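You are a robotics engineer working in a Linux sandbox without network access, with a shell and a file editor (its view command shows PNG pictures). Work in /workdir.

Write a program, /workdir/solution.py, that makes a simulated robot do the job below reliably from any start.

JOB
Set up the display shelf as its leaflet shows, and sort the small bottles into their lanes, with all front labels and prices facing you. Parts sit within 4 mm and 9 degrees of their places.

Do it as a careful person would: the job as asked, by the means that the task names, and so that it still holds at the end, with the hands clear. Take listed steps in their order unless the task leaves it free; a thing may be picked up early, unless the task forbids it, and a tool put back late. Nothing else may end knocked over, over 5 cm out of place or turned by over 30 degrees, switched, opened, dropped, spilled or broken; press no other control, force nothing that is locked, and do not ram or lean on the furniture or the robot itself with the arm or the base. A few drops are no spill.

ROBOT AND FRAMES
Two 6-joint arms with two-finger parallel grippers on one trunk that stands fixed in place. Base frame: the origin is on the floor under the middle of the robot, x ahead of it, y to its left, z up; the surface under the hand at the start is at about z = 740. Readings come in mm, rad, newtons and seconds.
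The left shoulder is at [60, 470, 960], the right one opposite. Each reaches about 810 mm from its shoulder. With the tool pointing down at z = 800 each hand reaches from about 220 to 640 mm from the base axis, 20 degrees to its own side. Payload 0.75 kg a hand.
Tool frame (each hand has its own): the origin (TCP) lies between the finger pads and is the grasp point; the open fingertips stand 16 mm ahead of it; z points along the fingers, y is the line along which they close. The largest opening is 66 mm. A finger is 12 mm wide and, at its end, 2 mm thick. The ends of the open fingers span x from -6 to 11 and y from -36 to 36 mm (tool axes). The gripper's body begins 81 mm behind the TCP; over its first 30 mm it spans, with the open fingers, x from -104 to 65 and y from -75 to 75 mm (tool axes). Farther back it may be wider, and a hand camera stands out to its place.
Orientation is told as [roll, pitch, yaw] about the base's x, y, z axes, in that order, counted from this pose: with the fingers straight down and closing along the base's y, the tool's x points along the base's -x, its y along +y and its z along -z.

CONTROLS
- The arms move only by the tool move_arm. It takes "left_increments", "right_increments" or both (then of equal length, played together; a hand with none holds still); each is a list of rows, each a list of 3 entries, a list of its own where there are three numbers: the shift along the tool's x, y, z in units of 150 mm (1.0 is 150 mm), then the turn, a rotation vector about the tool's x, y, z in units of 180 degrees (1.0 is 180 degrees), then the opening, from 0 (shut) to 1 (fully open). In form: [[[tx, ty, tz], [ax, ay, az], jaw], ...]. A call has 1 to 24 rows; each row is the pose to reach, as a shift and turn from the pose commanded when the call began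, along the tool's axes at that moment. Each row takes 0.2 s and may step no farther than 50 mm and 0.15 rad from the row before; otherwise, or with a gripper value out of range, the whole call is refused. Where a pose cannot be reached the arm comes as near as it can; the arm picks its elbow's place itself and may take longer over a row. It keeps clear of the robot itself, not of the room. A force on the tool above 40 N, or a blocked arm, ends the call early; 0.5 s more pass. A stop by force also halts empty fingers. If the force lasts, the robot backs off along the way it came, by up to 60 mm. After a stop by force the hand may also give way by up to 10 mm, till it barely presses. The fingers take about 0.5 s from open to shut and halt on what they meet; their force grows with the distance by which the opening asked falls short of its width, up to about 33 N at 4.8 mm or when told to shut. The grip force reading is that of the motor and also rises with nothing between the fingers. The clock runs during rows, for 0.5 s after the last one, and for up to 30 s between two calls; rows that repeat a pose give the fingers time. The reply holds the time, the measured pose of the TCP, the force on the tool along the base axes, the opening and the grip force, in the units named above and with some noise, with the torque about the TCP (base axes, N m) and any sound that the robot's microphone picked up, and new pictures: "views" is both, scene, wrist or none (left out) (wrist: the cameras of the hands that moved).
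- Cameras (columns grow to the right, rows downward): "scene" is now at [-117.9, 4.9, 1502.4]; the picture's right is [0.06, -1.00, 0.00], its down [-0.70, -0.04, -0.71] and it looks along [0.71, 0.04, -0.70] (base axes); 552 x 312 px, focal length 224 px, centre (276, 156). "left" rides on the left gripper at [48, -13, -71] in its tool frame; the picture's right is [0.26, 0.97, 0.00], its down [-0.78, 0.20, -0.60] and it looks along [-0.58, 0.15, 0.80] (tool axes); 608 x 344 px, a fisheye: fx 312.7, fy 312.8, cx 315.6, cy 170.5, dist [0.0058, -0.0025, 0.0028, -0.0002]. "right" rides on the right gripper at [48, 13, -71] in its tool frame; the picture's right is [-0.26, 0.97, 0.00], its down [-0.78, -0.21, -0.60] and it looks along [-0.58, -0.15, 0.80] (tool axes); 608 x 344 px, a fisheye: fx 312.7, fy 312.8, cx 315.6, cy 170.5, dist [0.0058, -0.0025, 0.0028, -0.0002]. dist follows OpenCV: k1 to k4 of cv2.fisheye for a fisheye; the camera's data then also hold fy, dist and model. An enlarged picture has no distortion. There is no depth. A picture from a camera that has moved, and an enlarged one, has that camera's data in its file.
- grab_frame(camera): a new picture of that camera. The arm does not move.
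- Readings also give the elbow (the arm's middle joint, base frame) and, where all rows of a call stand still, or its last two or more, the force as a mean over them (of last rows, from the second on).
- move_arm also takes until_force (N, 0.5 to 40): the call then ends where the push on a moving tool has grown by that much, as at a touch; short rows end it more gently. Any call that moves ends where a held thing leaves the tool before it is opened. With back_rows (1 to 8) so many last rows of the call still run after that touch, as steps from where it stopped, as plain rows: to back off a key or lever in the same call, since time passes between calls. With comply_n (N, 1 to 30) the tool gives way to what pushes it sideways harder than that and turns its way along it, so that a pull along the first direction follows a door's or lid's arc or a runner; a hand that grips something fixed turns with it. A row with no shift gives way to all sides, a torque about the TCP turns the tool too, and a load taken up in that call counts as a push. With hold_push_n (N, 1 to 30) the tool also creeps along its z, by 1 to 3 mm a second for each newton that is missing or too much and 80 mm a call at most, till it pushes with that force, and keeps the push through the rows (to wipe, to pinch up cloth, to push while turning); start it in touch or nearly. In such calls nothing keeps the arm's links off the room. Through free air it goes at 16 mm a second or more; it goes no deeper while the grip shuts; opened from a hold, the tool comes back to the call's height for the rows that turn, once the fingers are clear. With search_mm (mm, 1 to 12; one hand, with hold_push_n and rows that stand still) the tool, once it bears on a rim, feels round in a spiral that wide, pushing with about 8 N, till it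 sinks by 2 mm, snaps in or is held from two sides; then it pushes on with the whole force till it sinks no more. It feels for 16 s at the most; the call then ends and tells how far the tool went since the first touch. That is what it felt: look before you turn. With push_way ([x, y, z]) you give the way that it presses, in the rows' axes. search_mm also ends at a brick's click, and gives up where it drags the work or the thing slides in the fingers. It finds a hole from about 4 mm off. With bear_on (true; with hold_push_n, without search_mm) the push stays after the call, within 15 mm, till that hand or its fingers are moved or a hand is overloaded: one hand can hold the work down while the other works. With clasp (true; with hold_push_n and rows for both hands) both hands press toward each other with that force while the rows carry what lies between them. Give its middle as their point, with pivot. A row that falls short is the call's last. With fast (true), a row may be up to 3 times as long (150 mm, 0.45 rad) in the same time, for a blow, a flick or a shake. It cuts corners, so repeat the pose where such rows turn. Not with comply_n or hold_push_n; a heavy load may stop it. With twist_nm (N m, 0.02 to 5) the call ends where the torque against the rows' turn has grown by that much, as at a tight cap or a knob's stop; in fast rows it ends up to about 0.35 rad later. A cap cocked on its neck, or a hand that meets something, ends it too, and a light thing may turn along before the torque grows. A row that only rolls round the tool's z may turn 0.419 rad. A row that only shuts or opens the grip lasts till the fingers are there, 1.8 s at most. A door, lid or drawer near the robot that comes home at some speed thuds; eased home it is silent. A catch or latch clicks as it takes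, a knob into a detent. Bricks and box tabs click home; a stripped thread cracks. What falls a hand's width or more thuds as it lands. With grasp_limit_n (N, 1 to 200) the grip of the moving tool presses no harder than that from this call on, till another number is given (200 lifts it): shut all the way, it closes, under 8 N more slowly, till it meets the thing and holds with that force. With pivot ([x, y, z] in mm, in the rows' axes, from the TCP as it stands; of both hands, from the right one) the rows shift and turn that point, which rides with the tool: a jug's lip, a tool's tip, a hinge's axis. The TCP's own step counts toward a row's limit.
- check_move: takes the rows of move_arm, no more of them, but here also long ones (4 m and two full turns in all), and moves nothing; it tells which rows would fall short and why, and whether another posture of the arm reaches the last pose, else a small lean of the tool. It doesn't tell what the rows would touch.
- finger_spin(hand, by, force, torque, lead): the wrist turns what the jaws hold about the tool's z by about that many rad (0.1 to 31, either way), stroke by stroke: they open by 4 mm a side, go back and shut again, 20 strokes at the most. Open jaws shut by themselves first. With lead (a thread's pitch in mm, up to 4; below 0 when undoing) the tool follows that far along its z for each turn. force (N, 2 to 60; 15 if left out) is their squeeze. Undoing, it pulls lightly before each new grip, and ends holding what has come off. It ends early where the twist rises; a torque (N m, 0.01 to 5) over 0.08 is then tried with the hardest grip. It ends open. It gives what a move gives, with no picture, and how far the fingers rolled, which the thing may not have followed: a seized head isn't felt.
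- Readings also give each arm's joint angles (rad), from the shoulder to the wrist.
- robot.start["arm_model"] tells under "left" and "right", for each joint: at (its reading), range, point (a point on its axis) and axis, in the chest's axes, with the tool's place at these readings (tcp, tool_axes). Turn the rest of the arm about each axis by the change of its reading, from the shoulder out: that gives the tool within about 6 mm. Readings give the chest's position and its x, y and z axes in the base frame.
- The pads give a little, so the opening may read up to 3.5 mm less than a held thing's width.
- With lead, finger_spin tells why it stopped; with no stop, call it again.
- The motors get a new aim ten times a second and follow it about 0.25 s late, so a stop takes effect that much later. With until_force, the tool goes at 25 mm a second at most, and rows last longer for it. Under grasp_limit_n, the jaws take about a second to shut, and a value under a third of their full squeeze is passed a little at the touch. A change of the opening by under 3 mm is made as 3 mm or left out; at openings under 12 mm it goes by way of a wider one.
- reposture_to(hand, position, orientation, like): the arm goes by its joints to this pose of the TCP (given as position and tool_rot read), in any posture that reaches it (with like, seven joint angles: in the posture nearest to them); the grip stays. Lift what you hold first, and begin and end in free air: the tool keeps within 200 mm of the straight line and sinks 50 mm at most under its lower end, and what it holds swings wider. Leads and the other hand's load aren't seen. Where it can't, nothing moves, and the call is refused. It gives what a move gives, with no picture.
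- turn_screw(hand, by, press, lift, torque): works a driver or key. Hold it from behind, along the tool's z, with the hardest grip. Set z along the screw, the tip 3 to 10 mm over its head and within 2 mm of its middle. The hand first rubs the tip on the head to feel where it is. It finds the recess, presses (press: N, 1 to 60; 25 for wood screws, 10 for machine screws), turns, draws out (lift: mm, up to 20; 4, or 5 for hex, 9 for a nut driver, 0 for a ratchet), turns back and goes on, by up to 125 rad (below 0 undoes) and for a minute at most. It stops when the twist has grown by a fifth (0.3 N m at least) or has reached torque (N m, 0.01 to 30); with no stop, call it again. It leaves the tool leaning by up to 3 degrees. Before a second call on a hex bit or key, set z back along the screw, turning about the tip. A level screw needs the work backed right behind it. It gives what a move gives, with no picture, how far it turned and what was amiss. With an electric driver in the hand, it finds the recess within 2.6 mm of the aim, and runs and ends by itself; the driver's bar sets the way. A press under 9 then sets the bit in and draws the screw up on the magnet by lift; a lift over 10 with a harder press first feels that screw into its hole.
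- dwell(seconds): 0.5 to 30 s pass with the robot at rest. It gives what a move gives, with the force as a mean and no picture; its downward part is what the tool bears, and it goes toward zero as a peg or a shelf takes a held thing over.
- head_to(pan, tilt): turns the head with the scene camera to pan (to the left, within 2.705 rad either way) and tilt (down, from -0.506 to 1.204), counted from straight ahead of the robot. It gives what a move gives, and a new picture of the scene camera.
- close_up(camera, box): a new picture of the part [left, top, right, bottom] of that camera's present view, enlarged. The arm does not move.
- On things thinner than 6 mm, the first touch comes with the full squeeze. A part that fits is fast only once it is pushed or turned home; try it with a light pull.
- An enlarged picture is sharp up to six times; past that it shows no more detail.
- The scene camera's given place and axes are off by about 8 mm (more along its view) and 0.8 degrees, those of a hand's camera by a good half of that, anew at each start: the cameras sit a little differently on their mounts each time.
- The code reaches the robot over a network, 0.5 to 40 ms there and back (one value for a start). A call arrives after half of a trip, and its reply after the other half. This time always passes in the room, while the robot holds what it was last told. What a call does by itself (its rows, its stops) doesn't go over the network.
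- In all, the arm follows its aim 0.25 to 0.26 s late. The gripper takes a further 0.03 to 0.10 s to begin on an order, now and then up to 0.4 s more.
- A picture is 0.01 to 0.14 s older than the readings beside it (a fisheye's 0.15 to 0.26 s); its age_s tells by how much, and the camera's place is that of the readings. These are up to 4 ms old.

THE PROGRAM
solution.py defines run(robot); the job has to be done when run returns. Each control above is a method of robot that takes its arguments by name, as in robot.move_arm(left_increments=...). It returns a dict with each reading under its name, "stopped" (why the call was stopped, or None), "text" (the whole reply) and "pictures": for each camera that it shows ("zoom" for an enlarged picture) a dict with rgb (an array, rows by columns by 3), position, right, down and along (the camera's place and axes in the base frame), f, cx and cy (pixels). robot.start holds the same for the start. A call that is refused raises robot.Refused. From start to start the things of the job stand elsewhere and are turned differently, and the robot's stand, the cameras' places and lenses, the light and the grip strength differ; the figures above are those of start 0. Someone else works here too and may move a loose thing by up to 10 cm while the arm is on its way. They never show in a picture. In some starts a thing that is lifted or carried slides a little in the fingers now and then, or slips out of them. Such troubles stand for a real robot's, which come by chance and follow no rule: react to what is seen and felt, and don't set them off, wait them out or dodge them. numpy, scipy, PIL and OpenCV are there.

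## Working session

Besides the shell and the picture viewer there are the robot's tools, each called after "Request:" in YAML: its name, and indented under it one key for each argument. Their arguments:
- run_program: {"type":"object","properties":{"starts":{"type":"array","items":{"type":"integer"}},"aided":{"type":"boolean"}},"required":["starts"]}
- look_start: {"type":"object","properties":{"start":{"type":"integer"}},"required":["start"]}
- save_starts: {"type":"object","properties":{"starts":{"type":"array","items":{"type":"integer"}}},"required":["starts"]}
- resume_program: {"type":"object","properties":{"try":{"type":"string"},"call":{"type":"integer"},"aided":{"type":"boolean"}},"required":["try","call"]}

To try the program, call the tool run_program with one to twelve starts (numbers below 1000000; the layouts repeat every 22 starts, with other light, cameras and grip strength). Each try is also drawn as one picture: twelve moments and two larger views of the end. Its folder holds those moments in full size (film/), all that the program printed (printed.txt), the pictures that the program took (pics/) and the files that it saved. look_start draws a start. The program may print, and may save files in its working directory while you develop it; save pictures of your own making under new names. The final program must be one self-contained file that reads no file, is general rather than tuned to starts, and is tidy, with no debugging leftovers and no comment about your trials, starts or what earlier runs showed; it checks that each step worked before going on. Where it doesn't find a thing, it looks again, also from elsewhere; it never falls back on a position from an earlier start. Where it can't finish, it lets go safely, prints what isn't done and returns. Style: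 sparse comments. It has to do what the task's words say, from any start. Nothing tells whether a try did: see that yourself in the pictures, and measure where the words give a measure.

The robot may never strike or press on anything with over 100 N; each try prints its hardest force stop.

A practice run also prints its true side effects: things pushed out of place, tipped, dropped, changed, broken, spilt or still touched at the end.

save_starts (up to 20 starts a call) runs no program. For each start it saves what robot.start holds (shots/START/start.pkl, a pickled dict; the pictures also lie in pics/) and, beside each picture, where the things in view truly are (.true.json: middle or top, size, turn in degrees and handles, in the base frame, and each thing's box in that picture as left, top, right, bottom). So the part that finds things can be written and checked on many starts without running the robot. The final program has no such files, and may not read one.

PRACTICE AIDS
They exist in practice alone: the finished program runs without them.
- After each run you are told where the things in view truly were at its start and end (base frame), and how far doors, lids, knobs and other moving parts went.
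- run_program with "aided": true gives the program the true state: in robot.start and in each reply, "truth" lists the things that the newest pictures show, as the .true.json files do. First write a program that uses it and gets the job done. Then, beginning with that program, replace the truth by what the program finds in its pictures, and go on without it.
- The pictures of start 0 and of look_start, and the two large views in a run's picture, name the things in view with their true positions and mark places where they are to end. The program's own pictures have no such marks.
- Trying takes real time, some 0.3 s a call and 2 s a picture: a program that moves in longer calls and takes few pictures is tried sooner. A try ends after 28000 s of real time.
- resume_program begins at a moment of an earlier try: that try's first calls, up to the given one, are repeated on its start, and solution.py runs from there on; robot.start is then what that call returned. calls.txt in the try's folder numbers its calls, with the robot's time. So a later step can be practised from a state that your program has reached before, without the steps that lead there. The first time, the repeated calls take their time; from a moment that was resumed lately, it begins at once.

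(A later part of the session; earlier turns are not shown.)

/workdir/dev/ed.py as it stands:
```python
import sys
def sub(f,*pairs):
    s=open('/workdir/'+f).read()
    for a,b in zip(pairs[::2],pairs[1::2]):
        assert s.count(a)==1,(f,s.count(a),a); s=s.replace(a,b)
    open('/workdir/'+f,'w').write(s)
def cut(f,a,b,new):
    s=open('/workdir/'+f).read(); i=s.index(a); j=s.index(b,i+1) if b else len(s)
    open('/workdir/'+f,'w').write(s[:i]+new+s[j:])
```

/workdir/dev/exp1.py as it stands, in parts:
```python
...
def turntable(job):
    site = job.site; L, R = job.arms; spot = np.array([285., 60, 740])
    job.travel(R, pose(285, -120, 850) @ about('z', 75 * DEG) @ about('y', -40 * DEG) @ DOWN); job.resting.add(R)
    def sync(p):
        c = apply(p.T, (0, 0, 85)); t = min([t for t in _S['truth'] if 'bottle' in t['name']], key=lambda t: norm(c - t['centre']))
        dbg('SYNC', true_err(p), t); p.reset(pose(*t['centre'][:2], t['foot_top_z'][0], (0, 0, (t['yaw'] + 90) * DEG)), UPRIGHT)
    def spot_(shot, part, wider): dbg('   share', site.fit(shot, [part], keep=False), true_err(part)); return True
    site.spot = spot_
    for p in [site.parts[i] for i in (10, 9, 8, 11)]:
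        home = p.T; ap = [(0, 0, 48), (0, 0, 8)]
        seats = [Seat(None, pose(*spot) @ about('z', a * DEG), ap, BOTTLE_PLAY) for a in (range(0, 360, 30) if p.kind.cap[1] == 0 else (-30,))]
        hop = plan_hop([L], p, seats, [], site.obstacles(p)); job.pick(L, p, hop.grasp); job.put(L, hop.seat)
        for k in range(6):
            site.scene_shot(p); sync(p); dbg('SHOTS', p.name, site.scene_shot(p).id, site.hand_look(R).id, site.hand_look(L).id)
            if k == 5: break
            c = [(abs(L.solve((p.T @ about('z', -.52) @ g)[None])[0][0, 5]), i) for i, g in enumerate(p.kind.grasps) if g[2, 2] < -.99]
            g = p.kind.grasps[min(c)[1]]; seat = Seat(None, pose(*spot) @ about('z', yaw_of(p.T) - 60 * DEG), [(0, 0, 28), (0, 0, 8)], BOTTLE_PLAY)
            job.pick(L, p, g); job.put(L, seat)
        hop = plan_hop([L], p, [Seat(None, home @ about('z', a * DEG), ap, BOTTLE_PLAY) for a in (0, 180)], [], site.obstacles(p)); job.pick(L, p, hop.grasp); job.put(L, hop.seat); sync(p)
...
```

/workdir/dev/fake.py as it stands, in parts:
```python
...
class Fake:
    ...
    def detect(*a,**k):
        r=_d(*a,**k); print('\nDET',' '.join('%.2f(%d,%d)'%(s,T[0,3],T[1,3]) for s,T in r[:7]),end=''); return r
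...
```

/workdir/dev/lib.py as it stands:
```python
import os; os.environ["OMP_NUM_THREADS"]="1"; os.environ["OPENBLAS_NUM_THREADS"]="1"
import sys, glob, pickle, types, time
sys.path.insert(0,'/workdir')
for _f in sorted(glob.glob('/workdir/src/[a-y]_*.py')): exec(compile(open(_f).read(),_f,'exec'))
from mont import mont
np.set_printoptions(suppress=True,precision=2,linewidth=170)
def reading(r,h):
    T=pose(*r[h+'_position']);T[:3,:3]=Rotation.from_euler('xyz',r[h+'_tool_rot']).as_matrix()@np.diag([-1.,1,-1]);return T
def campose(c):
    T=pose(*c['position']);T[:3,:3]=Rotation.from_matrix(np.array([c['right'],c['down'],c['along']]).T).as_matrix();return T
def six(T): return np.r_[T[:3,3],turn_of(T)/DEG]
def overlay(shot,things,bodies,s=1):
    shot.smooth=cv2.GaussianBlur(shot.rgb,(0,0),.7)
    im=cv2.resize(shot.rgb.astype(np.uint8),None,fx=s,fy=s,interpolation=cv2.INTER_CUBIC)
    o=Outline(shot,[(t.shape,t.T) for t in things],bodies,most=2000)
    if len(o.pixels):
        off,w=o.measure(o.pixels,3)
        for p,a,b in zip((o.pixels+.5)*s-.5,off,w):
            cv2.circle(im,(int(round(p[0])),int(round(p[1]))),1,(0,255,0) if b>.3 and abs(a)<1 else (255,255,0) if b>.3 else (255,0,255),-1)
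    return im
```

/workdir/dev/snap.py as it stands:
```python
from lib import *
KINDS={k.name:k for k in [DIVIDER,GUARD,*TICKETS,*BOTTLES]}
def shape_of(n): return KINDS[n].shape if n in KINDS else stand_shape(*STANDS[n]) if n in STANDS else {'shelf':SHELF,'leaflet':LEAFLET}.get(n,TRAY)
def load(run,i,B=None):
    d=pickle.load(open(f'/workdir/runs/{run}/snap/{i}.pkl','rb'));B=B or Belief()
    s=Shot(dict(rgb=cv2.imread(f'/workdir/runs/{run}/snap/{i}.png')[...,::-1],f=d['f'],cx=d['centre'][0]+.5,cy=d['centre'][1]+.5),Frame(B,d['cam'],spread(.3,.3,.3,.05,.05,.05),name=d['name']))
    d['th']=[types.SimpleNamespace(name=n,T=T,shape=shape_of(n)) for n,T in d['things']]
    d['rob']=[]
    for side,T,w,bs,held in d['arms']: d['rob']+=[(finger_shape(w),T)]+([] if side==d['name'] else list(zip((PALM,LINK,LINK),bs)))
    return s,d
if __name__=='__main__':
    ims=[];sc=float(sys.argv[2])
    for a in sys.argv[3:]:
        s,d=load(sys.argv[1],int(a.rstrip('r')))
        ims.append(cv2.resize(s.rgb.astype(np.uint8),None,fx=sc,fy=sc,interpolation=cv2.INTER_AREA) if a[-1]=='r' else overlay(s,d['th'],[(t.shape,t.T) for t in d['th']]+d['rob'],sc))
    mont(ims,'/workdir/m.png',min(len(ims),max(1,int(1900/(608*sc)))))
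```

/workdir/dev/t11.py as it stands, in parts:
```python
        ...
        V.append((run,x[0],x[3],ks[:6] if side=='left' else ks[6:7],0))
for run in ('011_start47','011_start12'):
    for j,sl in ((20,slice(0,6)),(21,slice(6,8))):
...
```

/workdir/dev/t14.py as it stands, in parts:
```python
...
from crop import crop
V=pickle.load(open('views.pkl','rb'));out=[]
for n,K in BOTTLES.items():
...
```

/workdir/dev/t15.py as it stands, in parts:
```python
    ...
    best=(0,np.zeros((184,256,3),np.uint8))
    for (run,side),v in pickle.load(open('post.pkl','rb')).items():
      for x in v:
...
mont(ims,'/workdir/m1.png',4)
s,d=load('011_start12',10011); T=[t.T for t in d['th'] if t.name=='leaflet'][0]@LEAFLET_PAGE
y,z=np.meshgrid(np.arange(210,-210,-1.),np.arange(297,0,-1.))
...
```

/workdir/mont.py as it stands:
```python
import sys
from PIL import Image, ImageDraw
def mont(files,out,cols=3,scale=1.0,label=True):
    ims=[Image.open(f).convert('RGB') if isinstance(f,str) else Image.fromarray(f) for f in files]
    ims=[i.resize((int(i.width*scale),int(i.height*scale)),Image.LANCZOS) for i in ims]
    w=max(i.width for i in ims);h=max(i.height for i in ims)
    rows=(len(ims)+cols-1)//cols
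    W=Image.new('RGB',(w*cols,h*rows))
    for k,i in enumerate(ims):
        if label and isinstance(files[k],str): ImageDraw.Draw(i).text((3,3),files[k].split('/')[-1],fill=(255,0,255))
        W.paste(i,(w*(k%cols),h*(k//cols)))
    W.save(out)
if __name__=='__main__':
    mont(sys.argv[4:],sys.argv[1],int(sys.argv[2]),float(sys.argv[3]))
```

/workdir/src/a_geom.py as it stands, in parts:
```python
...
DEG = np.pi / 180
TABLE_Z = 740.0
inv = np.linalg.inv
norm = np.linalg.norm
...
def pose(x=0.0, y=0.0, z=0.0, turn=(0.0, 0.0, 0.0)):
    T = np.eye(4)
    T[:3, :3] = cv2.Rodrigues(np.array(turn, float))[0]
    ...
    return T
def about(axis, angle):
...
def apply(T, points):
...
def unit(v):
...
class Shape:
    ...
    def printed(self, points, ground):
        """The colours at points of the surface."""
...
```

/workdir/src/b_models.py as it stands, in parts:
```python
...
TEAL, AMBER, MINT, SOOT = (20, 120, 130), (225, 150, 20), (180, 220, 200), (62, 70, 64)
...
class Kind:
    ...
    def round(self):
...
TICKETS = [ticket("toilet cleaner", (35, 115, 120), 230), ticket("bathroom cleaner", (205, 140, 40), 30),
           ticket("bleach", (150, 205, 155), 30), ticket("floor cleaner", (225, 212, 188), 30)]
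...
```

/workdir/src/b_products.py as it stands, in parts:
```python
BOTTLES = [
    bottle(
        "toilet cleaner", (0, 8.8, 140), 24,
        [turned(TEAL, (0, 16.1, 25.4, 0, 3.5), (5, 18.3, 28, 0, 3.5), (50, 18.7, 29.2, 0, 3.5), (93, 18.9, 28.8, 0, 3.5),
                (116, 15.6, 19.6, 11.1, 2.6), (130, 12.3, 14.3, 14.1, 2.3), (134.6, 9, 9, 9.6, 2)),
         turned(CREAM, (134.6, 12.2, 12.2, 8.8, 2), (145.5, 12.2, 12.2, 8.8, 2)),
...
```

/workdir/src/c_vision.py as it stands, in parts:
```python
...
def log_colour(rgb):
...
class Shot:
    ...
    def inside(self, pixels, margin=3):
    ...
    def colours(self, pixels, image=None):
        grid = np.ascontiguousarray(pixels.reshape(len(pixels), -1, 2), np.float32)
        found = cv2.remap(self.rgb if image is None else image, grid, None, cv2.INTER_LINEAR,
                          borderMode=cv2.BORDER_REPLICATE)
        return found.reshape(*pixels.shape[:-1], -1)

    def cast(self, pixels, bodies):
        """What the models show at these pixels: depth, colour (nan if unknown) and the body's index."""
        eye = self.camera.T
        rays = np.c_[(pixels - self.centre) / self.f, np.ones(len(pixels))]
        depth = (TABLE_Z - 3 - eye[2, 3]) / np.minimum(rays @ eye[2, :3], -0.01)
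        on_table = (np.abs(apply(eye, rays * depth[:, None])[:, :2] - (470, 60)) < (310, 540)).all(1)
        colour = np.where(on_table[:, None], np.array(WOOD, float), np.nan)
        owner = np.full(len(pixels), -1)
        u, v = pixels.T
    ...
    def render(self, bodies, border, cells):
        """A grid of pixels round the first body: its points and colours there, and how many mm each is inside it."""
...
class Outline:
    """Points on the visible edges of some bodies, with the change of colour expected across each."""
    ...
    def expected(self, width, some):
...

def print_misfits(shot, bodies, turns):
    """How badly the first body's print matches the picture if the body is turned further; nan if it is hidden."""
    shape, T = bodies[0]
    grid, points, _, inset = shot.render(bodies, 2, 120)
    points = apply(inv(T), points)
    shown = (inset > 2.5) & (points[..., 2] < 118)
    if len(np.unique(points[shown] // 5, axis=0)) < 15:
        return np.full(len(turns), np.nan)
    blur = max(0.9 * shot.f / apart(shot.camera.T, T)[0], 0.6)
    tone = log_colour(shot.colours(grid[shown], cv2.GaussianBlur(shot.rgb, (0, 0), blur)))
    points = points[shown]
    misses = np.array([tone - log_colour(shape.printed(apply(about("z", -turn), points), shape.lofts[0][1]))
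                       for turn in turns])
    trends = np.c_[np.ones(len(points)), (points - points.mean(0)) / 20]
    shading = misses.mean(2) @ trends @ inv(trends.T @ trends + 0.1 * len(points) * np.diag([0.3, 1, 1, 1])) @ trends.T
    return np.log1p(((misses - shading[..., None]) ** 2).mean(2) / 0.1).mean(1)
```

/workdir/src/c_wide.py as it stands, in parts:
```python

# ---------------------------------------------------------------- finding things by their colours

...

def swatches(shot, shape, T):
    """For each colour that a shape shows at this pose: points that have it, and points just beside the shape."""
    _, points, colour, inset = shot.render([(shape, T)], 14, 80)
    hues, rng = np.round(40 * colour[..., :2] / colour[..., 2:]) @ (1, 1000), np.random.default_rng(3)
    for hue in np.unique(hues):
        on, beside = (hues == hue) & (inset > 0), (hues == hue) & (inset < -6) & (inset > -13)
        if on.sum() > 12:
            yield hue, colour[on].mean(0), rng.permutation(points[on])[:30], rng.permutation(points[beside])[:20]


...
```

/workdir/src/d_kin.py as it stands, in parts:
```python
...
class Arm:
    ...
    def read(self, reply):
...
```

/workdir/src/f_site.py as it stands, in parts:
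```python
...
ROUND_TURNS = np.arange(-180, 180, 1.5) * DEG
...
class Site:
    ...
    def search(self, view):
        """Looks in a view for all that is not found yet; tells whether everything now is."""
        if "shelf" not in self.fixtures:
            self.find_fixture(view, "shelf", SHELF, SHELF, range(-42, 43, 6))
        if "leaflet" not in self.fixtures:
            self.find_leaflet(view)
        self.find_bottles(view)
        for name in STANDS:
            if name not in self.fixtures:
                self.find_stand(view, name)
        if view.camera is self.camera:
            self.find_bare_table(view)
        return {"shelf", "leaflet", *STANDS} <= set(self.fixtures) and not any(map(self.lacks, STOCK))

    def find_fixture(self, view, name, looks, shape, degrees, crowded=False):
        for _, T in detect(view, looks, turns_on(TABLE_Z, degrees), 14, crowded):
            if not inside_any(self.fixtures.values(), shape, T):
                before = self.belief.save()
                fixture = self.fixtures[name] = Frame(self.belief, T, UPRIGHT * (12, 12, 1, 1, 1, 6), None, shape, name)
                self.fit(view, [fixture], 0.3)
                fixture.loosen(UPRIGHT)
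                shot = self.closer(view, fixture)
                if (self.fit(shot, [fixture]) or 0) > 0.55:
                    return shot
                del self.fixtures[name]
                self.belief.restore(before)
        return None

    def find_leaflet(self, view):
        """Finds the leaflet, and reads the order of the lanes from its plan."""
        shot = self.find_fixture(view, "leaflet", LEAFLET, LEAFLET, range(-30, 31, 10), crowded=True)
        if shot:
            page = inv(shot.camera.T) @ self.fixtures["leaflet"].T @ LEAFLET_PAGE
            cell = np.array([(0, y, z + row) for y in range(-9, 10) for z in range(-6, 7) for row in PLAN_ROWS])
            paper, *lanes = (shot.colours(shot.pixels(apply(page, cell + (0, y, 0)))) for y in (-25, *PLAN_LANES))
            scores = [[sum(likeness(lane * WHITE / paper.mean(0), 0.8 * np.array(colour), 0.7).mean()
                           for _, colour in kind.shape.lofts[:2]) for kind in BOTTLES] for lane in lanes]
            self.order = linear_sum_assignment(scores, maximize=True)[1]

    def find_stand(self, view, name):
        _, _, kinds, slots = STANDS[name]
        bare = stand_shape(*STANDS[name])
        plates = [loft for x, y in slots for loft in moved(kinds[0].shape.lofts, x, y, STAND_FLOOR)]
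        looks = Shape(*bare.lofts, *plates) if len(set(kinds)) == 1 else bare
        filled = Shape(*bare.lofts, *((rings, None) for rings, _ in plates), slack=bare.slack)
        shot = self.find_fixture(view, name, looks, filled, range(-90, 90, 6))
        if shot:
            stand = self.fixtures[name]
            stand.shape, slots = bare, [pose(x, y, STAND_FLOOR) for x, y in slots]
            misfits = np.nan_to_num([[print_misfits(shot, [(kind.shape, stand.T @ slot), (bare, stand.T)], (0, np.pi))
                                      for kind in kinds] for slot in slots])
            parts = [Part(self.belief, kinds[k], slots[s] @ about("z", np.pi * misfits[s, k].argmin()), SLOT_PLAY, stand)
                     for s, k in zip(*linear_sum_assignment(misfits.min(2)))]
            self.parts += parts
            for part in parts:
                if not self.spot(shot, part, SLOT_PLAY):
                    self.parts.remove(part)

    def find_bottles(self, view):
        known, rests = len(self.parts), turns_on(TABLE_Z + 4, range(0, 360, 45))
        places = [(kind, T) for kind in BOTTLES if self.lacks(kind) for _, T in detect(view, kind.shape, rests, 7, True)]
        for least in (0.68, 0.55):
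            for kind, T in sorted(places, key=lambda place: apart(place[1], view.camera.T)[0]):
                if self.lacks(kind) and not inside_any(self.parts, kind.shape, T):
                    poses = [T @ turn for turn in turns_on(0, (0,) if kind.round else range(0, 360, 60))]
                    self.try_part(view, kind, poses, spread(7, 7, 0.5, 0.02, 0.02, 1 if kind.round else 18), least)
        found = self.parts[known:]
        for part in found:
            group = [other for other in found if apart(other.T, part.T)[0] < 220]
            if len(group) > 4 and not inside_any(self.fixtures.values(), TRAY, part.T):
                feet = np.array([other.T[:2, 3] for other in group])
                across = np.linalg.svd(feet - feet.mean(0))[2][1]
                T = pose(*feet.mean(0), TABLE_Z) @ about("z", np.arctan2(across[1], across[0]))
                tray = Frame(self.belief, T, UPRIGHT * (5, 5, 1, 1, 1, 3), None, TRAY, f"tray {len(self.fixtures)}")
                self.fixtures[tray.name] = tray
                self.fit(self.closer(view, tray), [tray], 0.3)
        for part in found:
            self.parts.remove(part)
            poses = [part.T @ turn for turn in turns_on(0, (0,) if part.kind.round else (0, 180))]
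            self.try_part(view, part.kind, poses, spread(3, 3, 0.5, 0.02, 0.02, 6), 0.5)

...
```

```bash
cd /workdir/dev; cp ../src/c_wide.py c_wide_colour.py; python3 - <<'E'
from ed import *
cut('src/c_wide.py',"def swatches",None,'''def detect(shot, shape, rests, most):
    """Places on the table where the picture has the edges of a shape in one of its resting poses, best first."""
    eye, stress = shot.camera.T, np.float32(np.eye(3) - 0.2)
    ray = eye[:3, :3] @ np.r_[(shot.size / 2 - shot.centre) / shot.f, 1]
    middle = (eye[:3, 3] + ray * (TABLE_Z - eye[2, 3]) / min(ray[2], -0.3)).clip((350, -250, 0), (520, 370, 0))
    grid = np.mgrid[160:860:5, -650:800:5, 0:1].reshape(3, -1).T
    grid = grid[shot.inside(shot.pixels(apply(inv(eye), grid + (0, 0, TABLE_Z))))]
    width = 3 * shot.f / norm(eye[:3, 3] - middle - (0, 0, TABLE_Z))
    tone, found = cv2.GaussianBlur(log_colour(shot.rgb) @ stress, (0, 0), width / 2), []
    for rest in rests:
        body = [(shape, pose(*middle) @ rest)]
        outline = Outline(shot, body, body, gap=2.0, most=200)
        if len(outline.points) < 14 or not len(grid):
            continue
        change, places = np.float32(outline.expected(width, slice(None))[0] @ stress), grid
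        change /= norm(change, axis=1, keepdims=True) + 0.1
        for count, kept in ((14, 6000), (45, 500), (200, 100)):
            pixels = shot.pixels(outline.points[:count, None] + (places - middle) @ eye[:3, :3]).astype(np.float32)
            side = np.float32(outline.normals[:count, None] * width)
            step = shot.colours(pixels + side, tone) - shot.colours(pixels - side, tone)
            scores = ((step @ change[:count, :, None])[..., 0] / np.sqrt(step ** 2 @ np.ones(3, np.float32) + 0.02)).mean(0)
            order = np.argsort(-scores)[:kept]
            places = places[order]
        found += [(score, pose(*place) @ rest) for score, place in zip(scores[order], places)]
    chosen = []
    for score, T in sorted(found, key=lambda entry: -entry[0]):
        if len(chosen) < most and all(norm(T[:2, 3] - other[:2, 3]) > 25 for _, other in chosen):
            chosen.append((score, T))
    return chosen
''')
sub('src/c_wide.py',"finding things by their colours","finding things anywhere on the table")
cut('src/c_vision.py',"        grid = np.ascontiguousarray","    def cast","""        image, flat = self.rgb if image is None else image, np.float32(pixels).reshape(1, -1, 2)
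        found = [cv2.remap(image, flat[:, first:first + 30000], None, cv2.INTER_LINEAR, borderMode=cv2.BORDER_REPLICATE)
                 for first in range(0, flat.shape[1], 30000)]
        return np.hstack(found).reshape(*pixels.shape[:-1], 3)

""")
sub('src/f_site.py',", degrees, crowded=False)",", degrees)","14, crowded)","10)",", crowded=True)",")","rests, 7, True)","rests, 7)","range(-30, 31, 10)","range(-30, 31, 3)","range(-42, 43, 6)","range(-42, 43, 3)","range(-90, 90, 6))","np.arange(-90, 90, 500 / bare.high[1]))",
"range(0, 360, 45)","range(0, 360, 30)")
E
python3 fake.py 83 v > o1.txt & python3 fake.py 79 v > o2.txt; wait; grep DET o1.txt | cut -c1-190;  tail -4 o1.txt; grep DET o2.txt | cut -c1-190; tail -5 o2.txt | cut -c1-500
```

```text
DET 0.35(430,20) 0.27(430,-60) 0.21(430,95) 0.19(430,-10) 0.19(620,20) 0.18(430,-95) 0.17(430,-140); shel(430,20) 75; shel(420,17) 81
DET 0.36(740,-15) 0.27(640,-10) 0.25(715,-25) 0.23(640,20) 0.23(555,155) 0.23(555,195) 0.22(395,-230); leaf(740,-15) 98; leaf(734,-17) 98
DET 0.66(565,375) 0.49(645,365) 0.41(530,-400) 0.34(595,-285) 0.26(640,340) 0.26(560,-225) 0.25(530,-320)
DET 0.69(530,-220) 0.52(650,450) 0.40(605,-395) 0.33(575,320) 0.30(510,-175) 0.30(630,-225) 0.29(440,-190)
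DET 0.58(575,460) 0.52(635,280) 0.39(610,-220) 0.26(515,340) 0.23(505,255) 0.21(580,375) 0.21(485,-355)
DET 0.47(555,285) 0.43(530,-305) 0.32(610,-300) 0.29(725,-400) 0.28(565,260) 0.26(725,-520) 0.26(725,-270); bath(440,-190) 24 20 22 17 20 13; bath(510,-175) 17 20 13 18 31 14; blea(505,255) 
DET 0.67(355,310) 0.33(355,345) 0.29(355,280) 0.23(355,375) 0.23(320,310) 0.21(355,250) 0.19(835,285); divi(355,310) 84; divi(353,310) 86; divi(320,310) 75; divi(354,310) 88; divi(388,309) 9
DET 0.29(385,-320) 0.25(435,-60) 0.22(435,95) 0.22(435,20) 0.19(590,-60) 0.19(640,-60) 0.19(640,95); tick(385,-320) 90; tick(383,-318) 91; blea(377,-371) 88; bath(345,-281) 80; toil(422,-355
DET 0.43(665,25) 0.33(665,-5) 0.33(660,65) 0.28(655,110) 0.25(435,15) 0.25(665,-35) 0.25(655,140); guar(665,25) 85; guar(664,23) 92; fron(665,24) 9783 True ['shelf', 'leaflet', 'tray 2', 'tr
[[ 12  12  12  13  13  13  14  13  12  11  11  10  11  12  13  13]
 [  2   1   2   2   2   2   2   2   1   2   3   2   2   2   2   2]
 [  0   0   0   0   0   1   0 180   1  -2   0   0   2   1   0  -1]]
[('bat', -174, 180), ('flo', -11, 180), ('ble', 85, 43), ('toi', 168, 180), ('flo', 12, 180), ('ble', -75, 3), ('ble', 135, 5), ('bat', 7, 180)]
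DET 0.35(395,55) 0.23(395,-25) 0.23(435,55) 0.21(585,55) 0.21(395,-60) 0.21(400,135) 0.18(395,10); shel(395,55) 74; shel(397,56) 81
DET 0.38(685,25) 0.30(660,20) 0.25(370,-200) 0.24(380,-160) 0.24(505,105) 0.24(380,-105) 0.23(370,-235); leaf(685,25) 93; leaf(682,23) 93
DET 0.62(555,395) 0.48(635,390) 0.43(500,-380) 0.30(570,-270) 0.26(510,-355) 0.26(630,365) 0.25(560,-215)
DET 0.68(505,-205) 0.48(640,475) 0.39(580,-380) 0.32(420,-175) 0.32(565,340) 0.31(605,-210) 0.30(705,-200)
DET 0.57(560,480) 0.53(625,300) 0.40(585,-205) 0.24(505,360) 0.22(485,-200) 0.21(565,395) 0.20(485,-355)
DET 0.46(505,-290) 0.45(550,310) 0.34(580,-285) 0.30(695,-390) 0.28(555,280) 0.27(575,425) 0.27(510,-260); bath(420,-175) 33 29 25 32 26 25; blea(485,-200) 36; bath(505,-205) 83 44 46 65 45 
DET 0.52(370,345) 0.29(360,310) 0.27(380,375) 0.26(340,360) 0.23(405,335) 0.23(390,405) 0.22(350,275); divi(370,345) 91; divi(371,346) 93; divi(339,356) 75; divi(371,346) 72 72 73; divi(404,
DET 0.34(375,-230) 0.25(415,-20) 0.22(575,-15) 0.22(415,140) 0.22(415,45) 0.21(575,135) 0.21(415,75); tick(375,-230) 87; tick(373,-231) 92; blea(345,-278) 84; bath(353,-182) 77; toil(393,-28
DET 0.42(630,60) 0.33(630,90) 0.32(415,60) 0.30(630,140) 0.29(630,25) 0.28(365,55) 0.28(600,60); guar(630,60) 82; guar(630,58) 96; fron(631,58) 9779 True ['shelf', 'leaflet', 'tray 2', 'tray
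DET 0.42(630,60) 0.33(630,90) 0.32(415,60) 0.30(630,140) 0.29(630,25) 0.28(365,55) 0.28(600,60); guar(630,60) 82; guar(630,58) 96; fron(631,58) 9779 True ['shelf', 'leaflet', 'tray 2', 'tray 3', 'divider stand', 'ticket stand', 'guard stand'] 20 lacks set() order [0 1 2 3] bare 130 pics 43 28s
[[ -5  -4  -5  -8 -12 -11 -12 -10  -4  -5  -5  -5  -6  -5 -11 -12]
 [ -6  -6  -6  -8  -6  -6  -5  -6  -9  -8  -8 -10  -9  -8  -7  -7]
 [ -1  -1  -1   0  -1  -1  -1  -1  -2  -4  -2  -2   0  -1  -1  -2]]
[('bat', -176, 180), ('flo', -13, 180), ('toi', 166, 180), ('ble', 86, 45), ('flo', 6, 180), ('bat', 5, 180), ('ble', -74, 3), ('ble', 135, 6)]
```

```bash
cd /workdir/dev; cat > t16.py <<'E'
from snap import *
import lib
src=open('../src/c_vision.py').read(); src=src[src.index('def print_misfits'):]
V=pickle.load(open('views.pkl','rb'))
D=[]
for run,j,T,ks,g in V[36:]+[(r,i,None,[],0) for r in('011_start47','011_start12','010_start3') for i in (13,14,15)]+[(r,x[0],x[3],[],0) for (r,sd),v in pickle.load(open('post.pkl','rb')).items() if sd=='left' for x in v[:30:3]]:
    s,d=load(run,j)
    if T is not None: s.camera.local=T
    s.smooth=None;D.append((s,d,ks,j))
for blur,inset in ((.9,2.5),(1.6,3),(2.2,3.5)):
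    exec(src.replace('0.9 * shot.f',f'{blur} * shot.f').replace('inset > 2.5',f'inset > {inset}'),vars(lib)); A=[];Bk=[];Fr=[]
    for s,d,ks,j in D:
        for k,t in enumerate(d['th']):
            b=[(t.shape,t.T)]+[(u.shape,u.T) for u in d['th'] if u is not t]+d['rob']
            if t.name=='bleach' and k in ks:
                m=lib.print_misfits(s,b,ROUND_TURNS)
                if np.isfinite(m).all():
                    o=(m.min()/m)**40; a=ROUND_TURNS[o.argmax()]; sd=np.sqrt(np.average(2-2*np.cos(ROUND_TURNS-a),weights=o))
                    if sd<1: A.append('%s%d/%d'%(d['name'][0]*(d['name']=='scene'),a/DEG,sd/DEG))
            if t.name.endswith('ticket') and not ks:
                m=lib.print_misfits(s,b,(0,np.pi)); c=unit(apply(inv(t.T),s.camera.T[:3,3]))
                if np.isfinite(m).all() and abs(c[0])>.35: (Fr if c[0]<0 else Bk).append(round(float(m[1]-m[0]),2))
    print(blur,' '.join(A));print(' front',Fr,'back',Bk)
E
python3 t16.py
```

```text
0.9 s73/19 1/6 55/40 s14/31 0/1 73/27 s0/36 0/1 124/18 s0/23 0/12 -151/16 s-1/33 1/14 -180/56 s1/8 3/16 -54/32 -97/12 -168/37 3/1 84/15 166/20 67/47 0/1 0/7 0/41 -3/2 -3/43 -103/24 -3/51 70/31 99/17 -3/4 -1/18 -51/35 -4/6 0/2 -102/20 0/1 0/2 78/11 168/23 117/39 163/14 7/6 -156/44 7/30 3/17 0/22 1/1 -46/34 4/4 -4/10 s-3/9 s-52/36 s-1/4 s-67/43
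 front [0.0, 0.0, 0.05, 0.0, 0.0, 0.0, 0.0, 0.0, 0.02, 0.0, 0.0, 0.0, 0.0, 0.0, 0.05, 0.0, 0.0, 0.0, 0.0, 0.0, 0.0, 0.0] back [0.0, 0.0, 0.0, 0.04, 0.0, 0.0, 0.0, 0.03, 0.0, 0.0, 0.0, 0.0]
1.6 s73/23 1/7 48/30 -1/2 76/28 0/1 124/21 1/13 -162/33 s-51/30 1/15 -118/38 s1/15 3/24 -55/24 -96/11 -168/30 3/2 90/24 166/21 67/41 -1/2 0/9 -1/2 171/52 -96/19 70/18 99/30 -3/4 -1/26 -67/40 -4/11 1/40 -102/18 0/1 -1/1 81/8 168/29 112/37 163/12 7/5 -156/45 7/20 0/31 1/1 -49/34 4/5 -4/18 s-4/14 s-66/41 s-1/6 s-67/43
 front [0.0, 0.0, 0.02, 0.0, 0.0, 0.0, 0.0, 0.0, -0.01, 0.0, 0.0, 0.0, 0.0, 0.0, 0.03, 0.0, 0.0, 0.0, 0.0, 0.0, 0.0, 0.0] back [0.0, 0.0, 0.0, 0.06, 0.0, 0.0, 0.0, 0.03, 0.0, 0.0, 0.0, 0.0]
2.2 s73/21 1/8 -25/56 s139/53 -1/2 51/41 s174/33 0/2 159/28 s-97/26 1/14 s-51/26 1/26 -82/46 s1/21 3/35 -21/44 -97/11 -163/34 3/3 138/36 166/25 67/35 0/2 -3/14 175/24 -1/2 103/56 171/45 -96/18 69/23 177/55 -3/4 -67/40 -4/16 -54/40 -99/14 0/1 -1/1 81/9 166/37 177/36 160/11 7/5 -159/43 7/31 -96/27 -3/33 1/1 -147/47 -51/35 4/8 -4/37 s-4/17 s-73/48 s-1/9
 front [0.0, 0.0, 0.01, 0.0, 0.0, 0.0, 0.0, 0.0, -0.04, 0.0, 0.0, 0.0, 0.0, 0.0, 0.02, 0.0, 0.0, 0.0, 0.0, 0.0, 0.0, 0.0] back [0.0, 0.0, 0.0, 0.06, 0.0, 0.0, 0.0, 0.04, 0.0, 0.0, 0.0, 0.0]
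```

```bash
cd /workdir/dev; python3 - <<'E'
from ed import *
sub('dev/snap.py',"def shape_of(n): ","KINDS.update({k.name.split()[0]+' ticket':k for k in TICKETS})\ndef shape_of(n): ")
E
cat > t16.py <<'E'
from snap import *
V=pickle.load(open('views.pkl','rb'))
D=[];TK=[]
for run,j,T,ks,g in V[36:]+[(r,i,None,[],0) for r in('011_start47','011_start12','010_start3') for i in (13,14,15)]+[(r,x[0],x[3],[],0) for (r,sd),v in pickle.load(open('post.pkl','rb')).items() for x in v[:30:2]]:
    s,d=load(run,j)
    if T is not None: s.camera.local=T
    for k,t in enumerate(d['th']):
        tick=t.name.endswith('ticket') and not ks
        if (t.name=='bleach' and k in ks) or tick:
            if not s.inside(s.pixels(apply(inv(s.camera.T)@t.T,(0,0,30)))): continue
            b=[(t.shape,t.T)]+[(u.shape,u.T) for u in d['th'] if u is not t]+d['rob']
            grid,P,_,inset=s.render(b,2,120); P=apply(inv(t.T),P); m=(inset>1)&(P[...,2]<85); eye=apply(inv(t.T),s.camera.T[:3,3])
            if m.sum()<30: continue
            C=[s.colours(grid[m],cv2.GaussianBlur(s.rgb,(0,0),max(bl*s.f/norm(eye),.5))) for bl in (.6,1.2,2)]
            (TK if tick else D).append((d['name'],j,t.name,P[m],inset[m],C,eye))
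pickle.dump((D,TK),open('lab.pkl','wb'));print(len(D),len(TK))
E
python3 t16.py; cat > t17.py <<'E'
from snap import *
D,TK=pickle.load(open('lab.pkl','rb'))
sh=BOTTLES[2].shape
for bi,ins,mode,N in ((0,2,'ncc',12),(1,2,'ncc',12),(1,2,'ssd',12),(2,2,'ssd',12)):
    A=[]
    for cam,j,n,P,inset,C,eye in D:
        face=(unit(P*(1,1,0))*unit(eye-P)).sum(1)
        m=(inset>ins)&(P[:,2]>24)&(P[:,2]<70)&(face>.2); cells=len(np.unique(P[m]//5,axis=0))
        if cells<15: continue
        p=P[m]; g=log_colour(C[bi][m]).mean(1)
        E=np.array([log_colour(sh.printed(apply(about('z',-t),p),MINT)).mean(1) for t in ROUND_TURNS])
        tr=np.c_[np.ones(len(p)),(p-p.mean(0))/20]; H=tr@inv(tr.T@tr+.1*len(p)*np.diag([0,1,1,1]))
        g=g-g@H@tr.T; E=E-E@H@tr.T
        gain=np.clip(E@g/((E*E).sum(1)+1e-9),*((.6,1.4) if mode=='ncc' else (1,1)))
        mis=((g-gain[:,None]*E)**2).mean(1)+.002
        o=(mis.min()/mis)**(cells/N); a=ROUND_TURNS[o.argmax()]; sd=np.sqrt(np.average(2-2*np.cos(ROUND_TURNS-a),weights=o))
        A.append('%s%d/%d'%('s'*(cam=='scene'),a/DEG,sd/DEG))
    print(bi,mode,' '.join(A))
for bi in (0,1):
  R={}
  for cam,j,n,P,inset,C,eye in TK:
    m=(inset>2.5)&(abs(P[:,1])<24)&(P[:,2]>16)&(P[:,2]<31)
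    if abs(unit(eye)[0])>.35 and len(np.unique(P[m]//5,axis=0))>14: R.setdefault((n[:4],'front' if eye[0]<0 else 'back'),[]).append('s'*(cam=='scene')+'%.2f'%log_colour(C[bi][m]).mean(1).std())
  print({k:' '.join(v) for k,v in R.items()})
E
python3 t17.py
```

```text
59 82
0 ncc s0/43 0/5 s1/5 0/1 s0/2 0/1 s0/1 -1/33 s-1/9 0/22 s1/6 0/12 -18/73 4/4 -4/49 0/23 0/1 -1/31 174/77 -3/6 -1/73 0/57 -3/23 -166/60 3/68 -1/43 99/46 -3/9 -1/36 0/63 0/16 -172/62 0/1 0/1 1/49 96/58 10/60 7/32 106/73 3/56 -1/8 1/6 6/55 -81/68 1/51 s-6/10 s-1/69 s-1/5 s-66/60
1 ncc s73/43 0/5 s1/6 0/2 s0/10 0/1 s1/2 -1/19 s-1/30 0/11 s0/9 1/8 145/78 4/5 -4/73 0/24 0/2 -3/35 175/72 -3/3 -3/75 -45/72 -3/30 -165/55 -3/71 -1/46 99/46 -3/10 -18/46 0/66 1/20 -172/54 0/2 0/1 1/52 96/57 10/65 7/20 106/73 -99/46 -1/7 1/8 6/53 -79/67 -4/54 s-6/4 s-48/59 s-3/2 s-66/61
1 ssd s73/29 0/4 s0/14 0/2 s-1/88 0/1 s-100/47 -1/15 s-54/26 0/10 s0/7 1/6 145/60 3/43 87/61 0/24 0/5 -1/30 175/59 -3/2 171/71 -45/68 -3/85 -168/52 90/63 72/34 99/38 -3/7 -4/47 0/65 0/34 -169/47 0/3 0/1 13/48 96/55 127/53 7/8 108/68 -99/30 -1/5 1/8 61/56 -79/60 -4/54 s-6/3 s-168/79 s-3/1 s-171/77
2 ssd s73/25 0/5 s13/50 -1/7 s174/16 0/6 s-100/40 -1/21 s-51/28 0/12 s0/13 3/8 145/52 -97/55 87/61 -4/36 0/45 -3/34 175/49 -3/4 171/65 -45/65 171/45 -168/49 90/59 72/31 100/45 -3/11 -16/70 1/79 0/69 -169/47 0/15 0/5 19/49 96/54 127/40 7/5 175/63 -99/31 -1/6 1/24 61/57 -79/60 -4/65 s-6/3 s-168/52 s-3/2 s-171/69
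{('toil', 'front'): 's0.40 s0.34 s0.40 0.20 0.26 0.35', ('bath', 'front'): 's0.25 s0.23 s0.26 0.14 0.25 0.26', ('blea', 'front'): 's0.36 s0.29 s0.37', ('floo', 'front'): 's0.34 s0.30 s0.36 0.16 0.39 0.36 0.24 0.31', ('bath', 'back'): '0.07 0.07 0.07 0.07', ('toil', 'back'): '0.05 0.04 0.05', ('blea', 'back'): '0.05 0.08', ('floo', 'back'): '0.04 0.14 0.07'}
{('toil', 'front'): 's0.33 s0.27 s0.33 0.20 0.23 0.30', ('bath', 'front'): 's0.18 s0.16 s0.17 0.12 0.20 0.20', ('blea', 'front'): 's0.25 s0.20 s0.26', ('floo', 'front'): 's0.25 s0.21 s0.25 0.15 0.32 0.29 0.19 0.25', ('bath', 'back'): '0.07 0.07 0.07 0.07', ('toil', 'back'): '0.04 0.03 0.05', ('blea', 'back'): '0.05 0.08', ('floo', 'back'): '0.04 0.14 0.07'}
```

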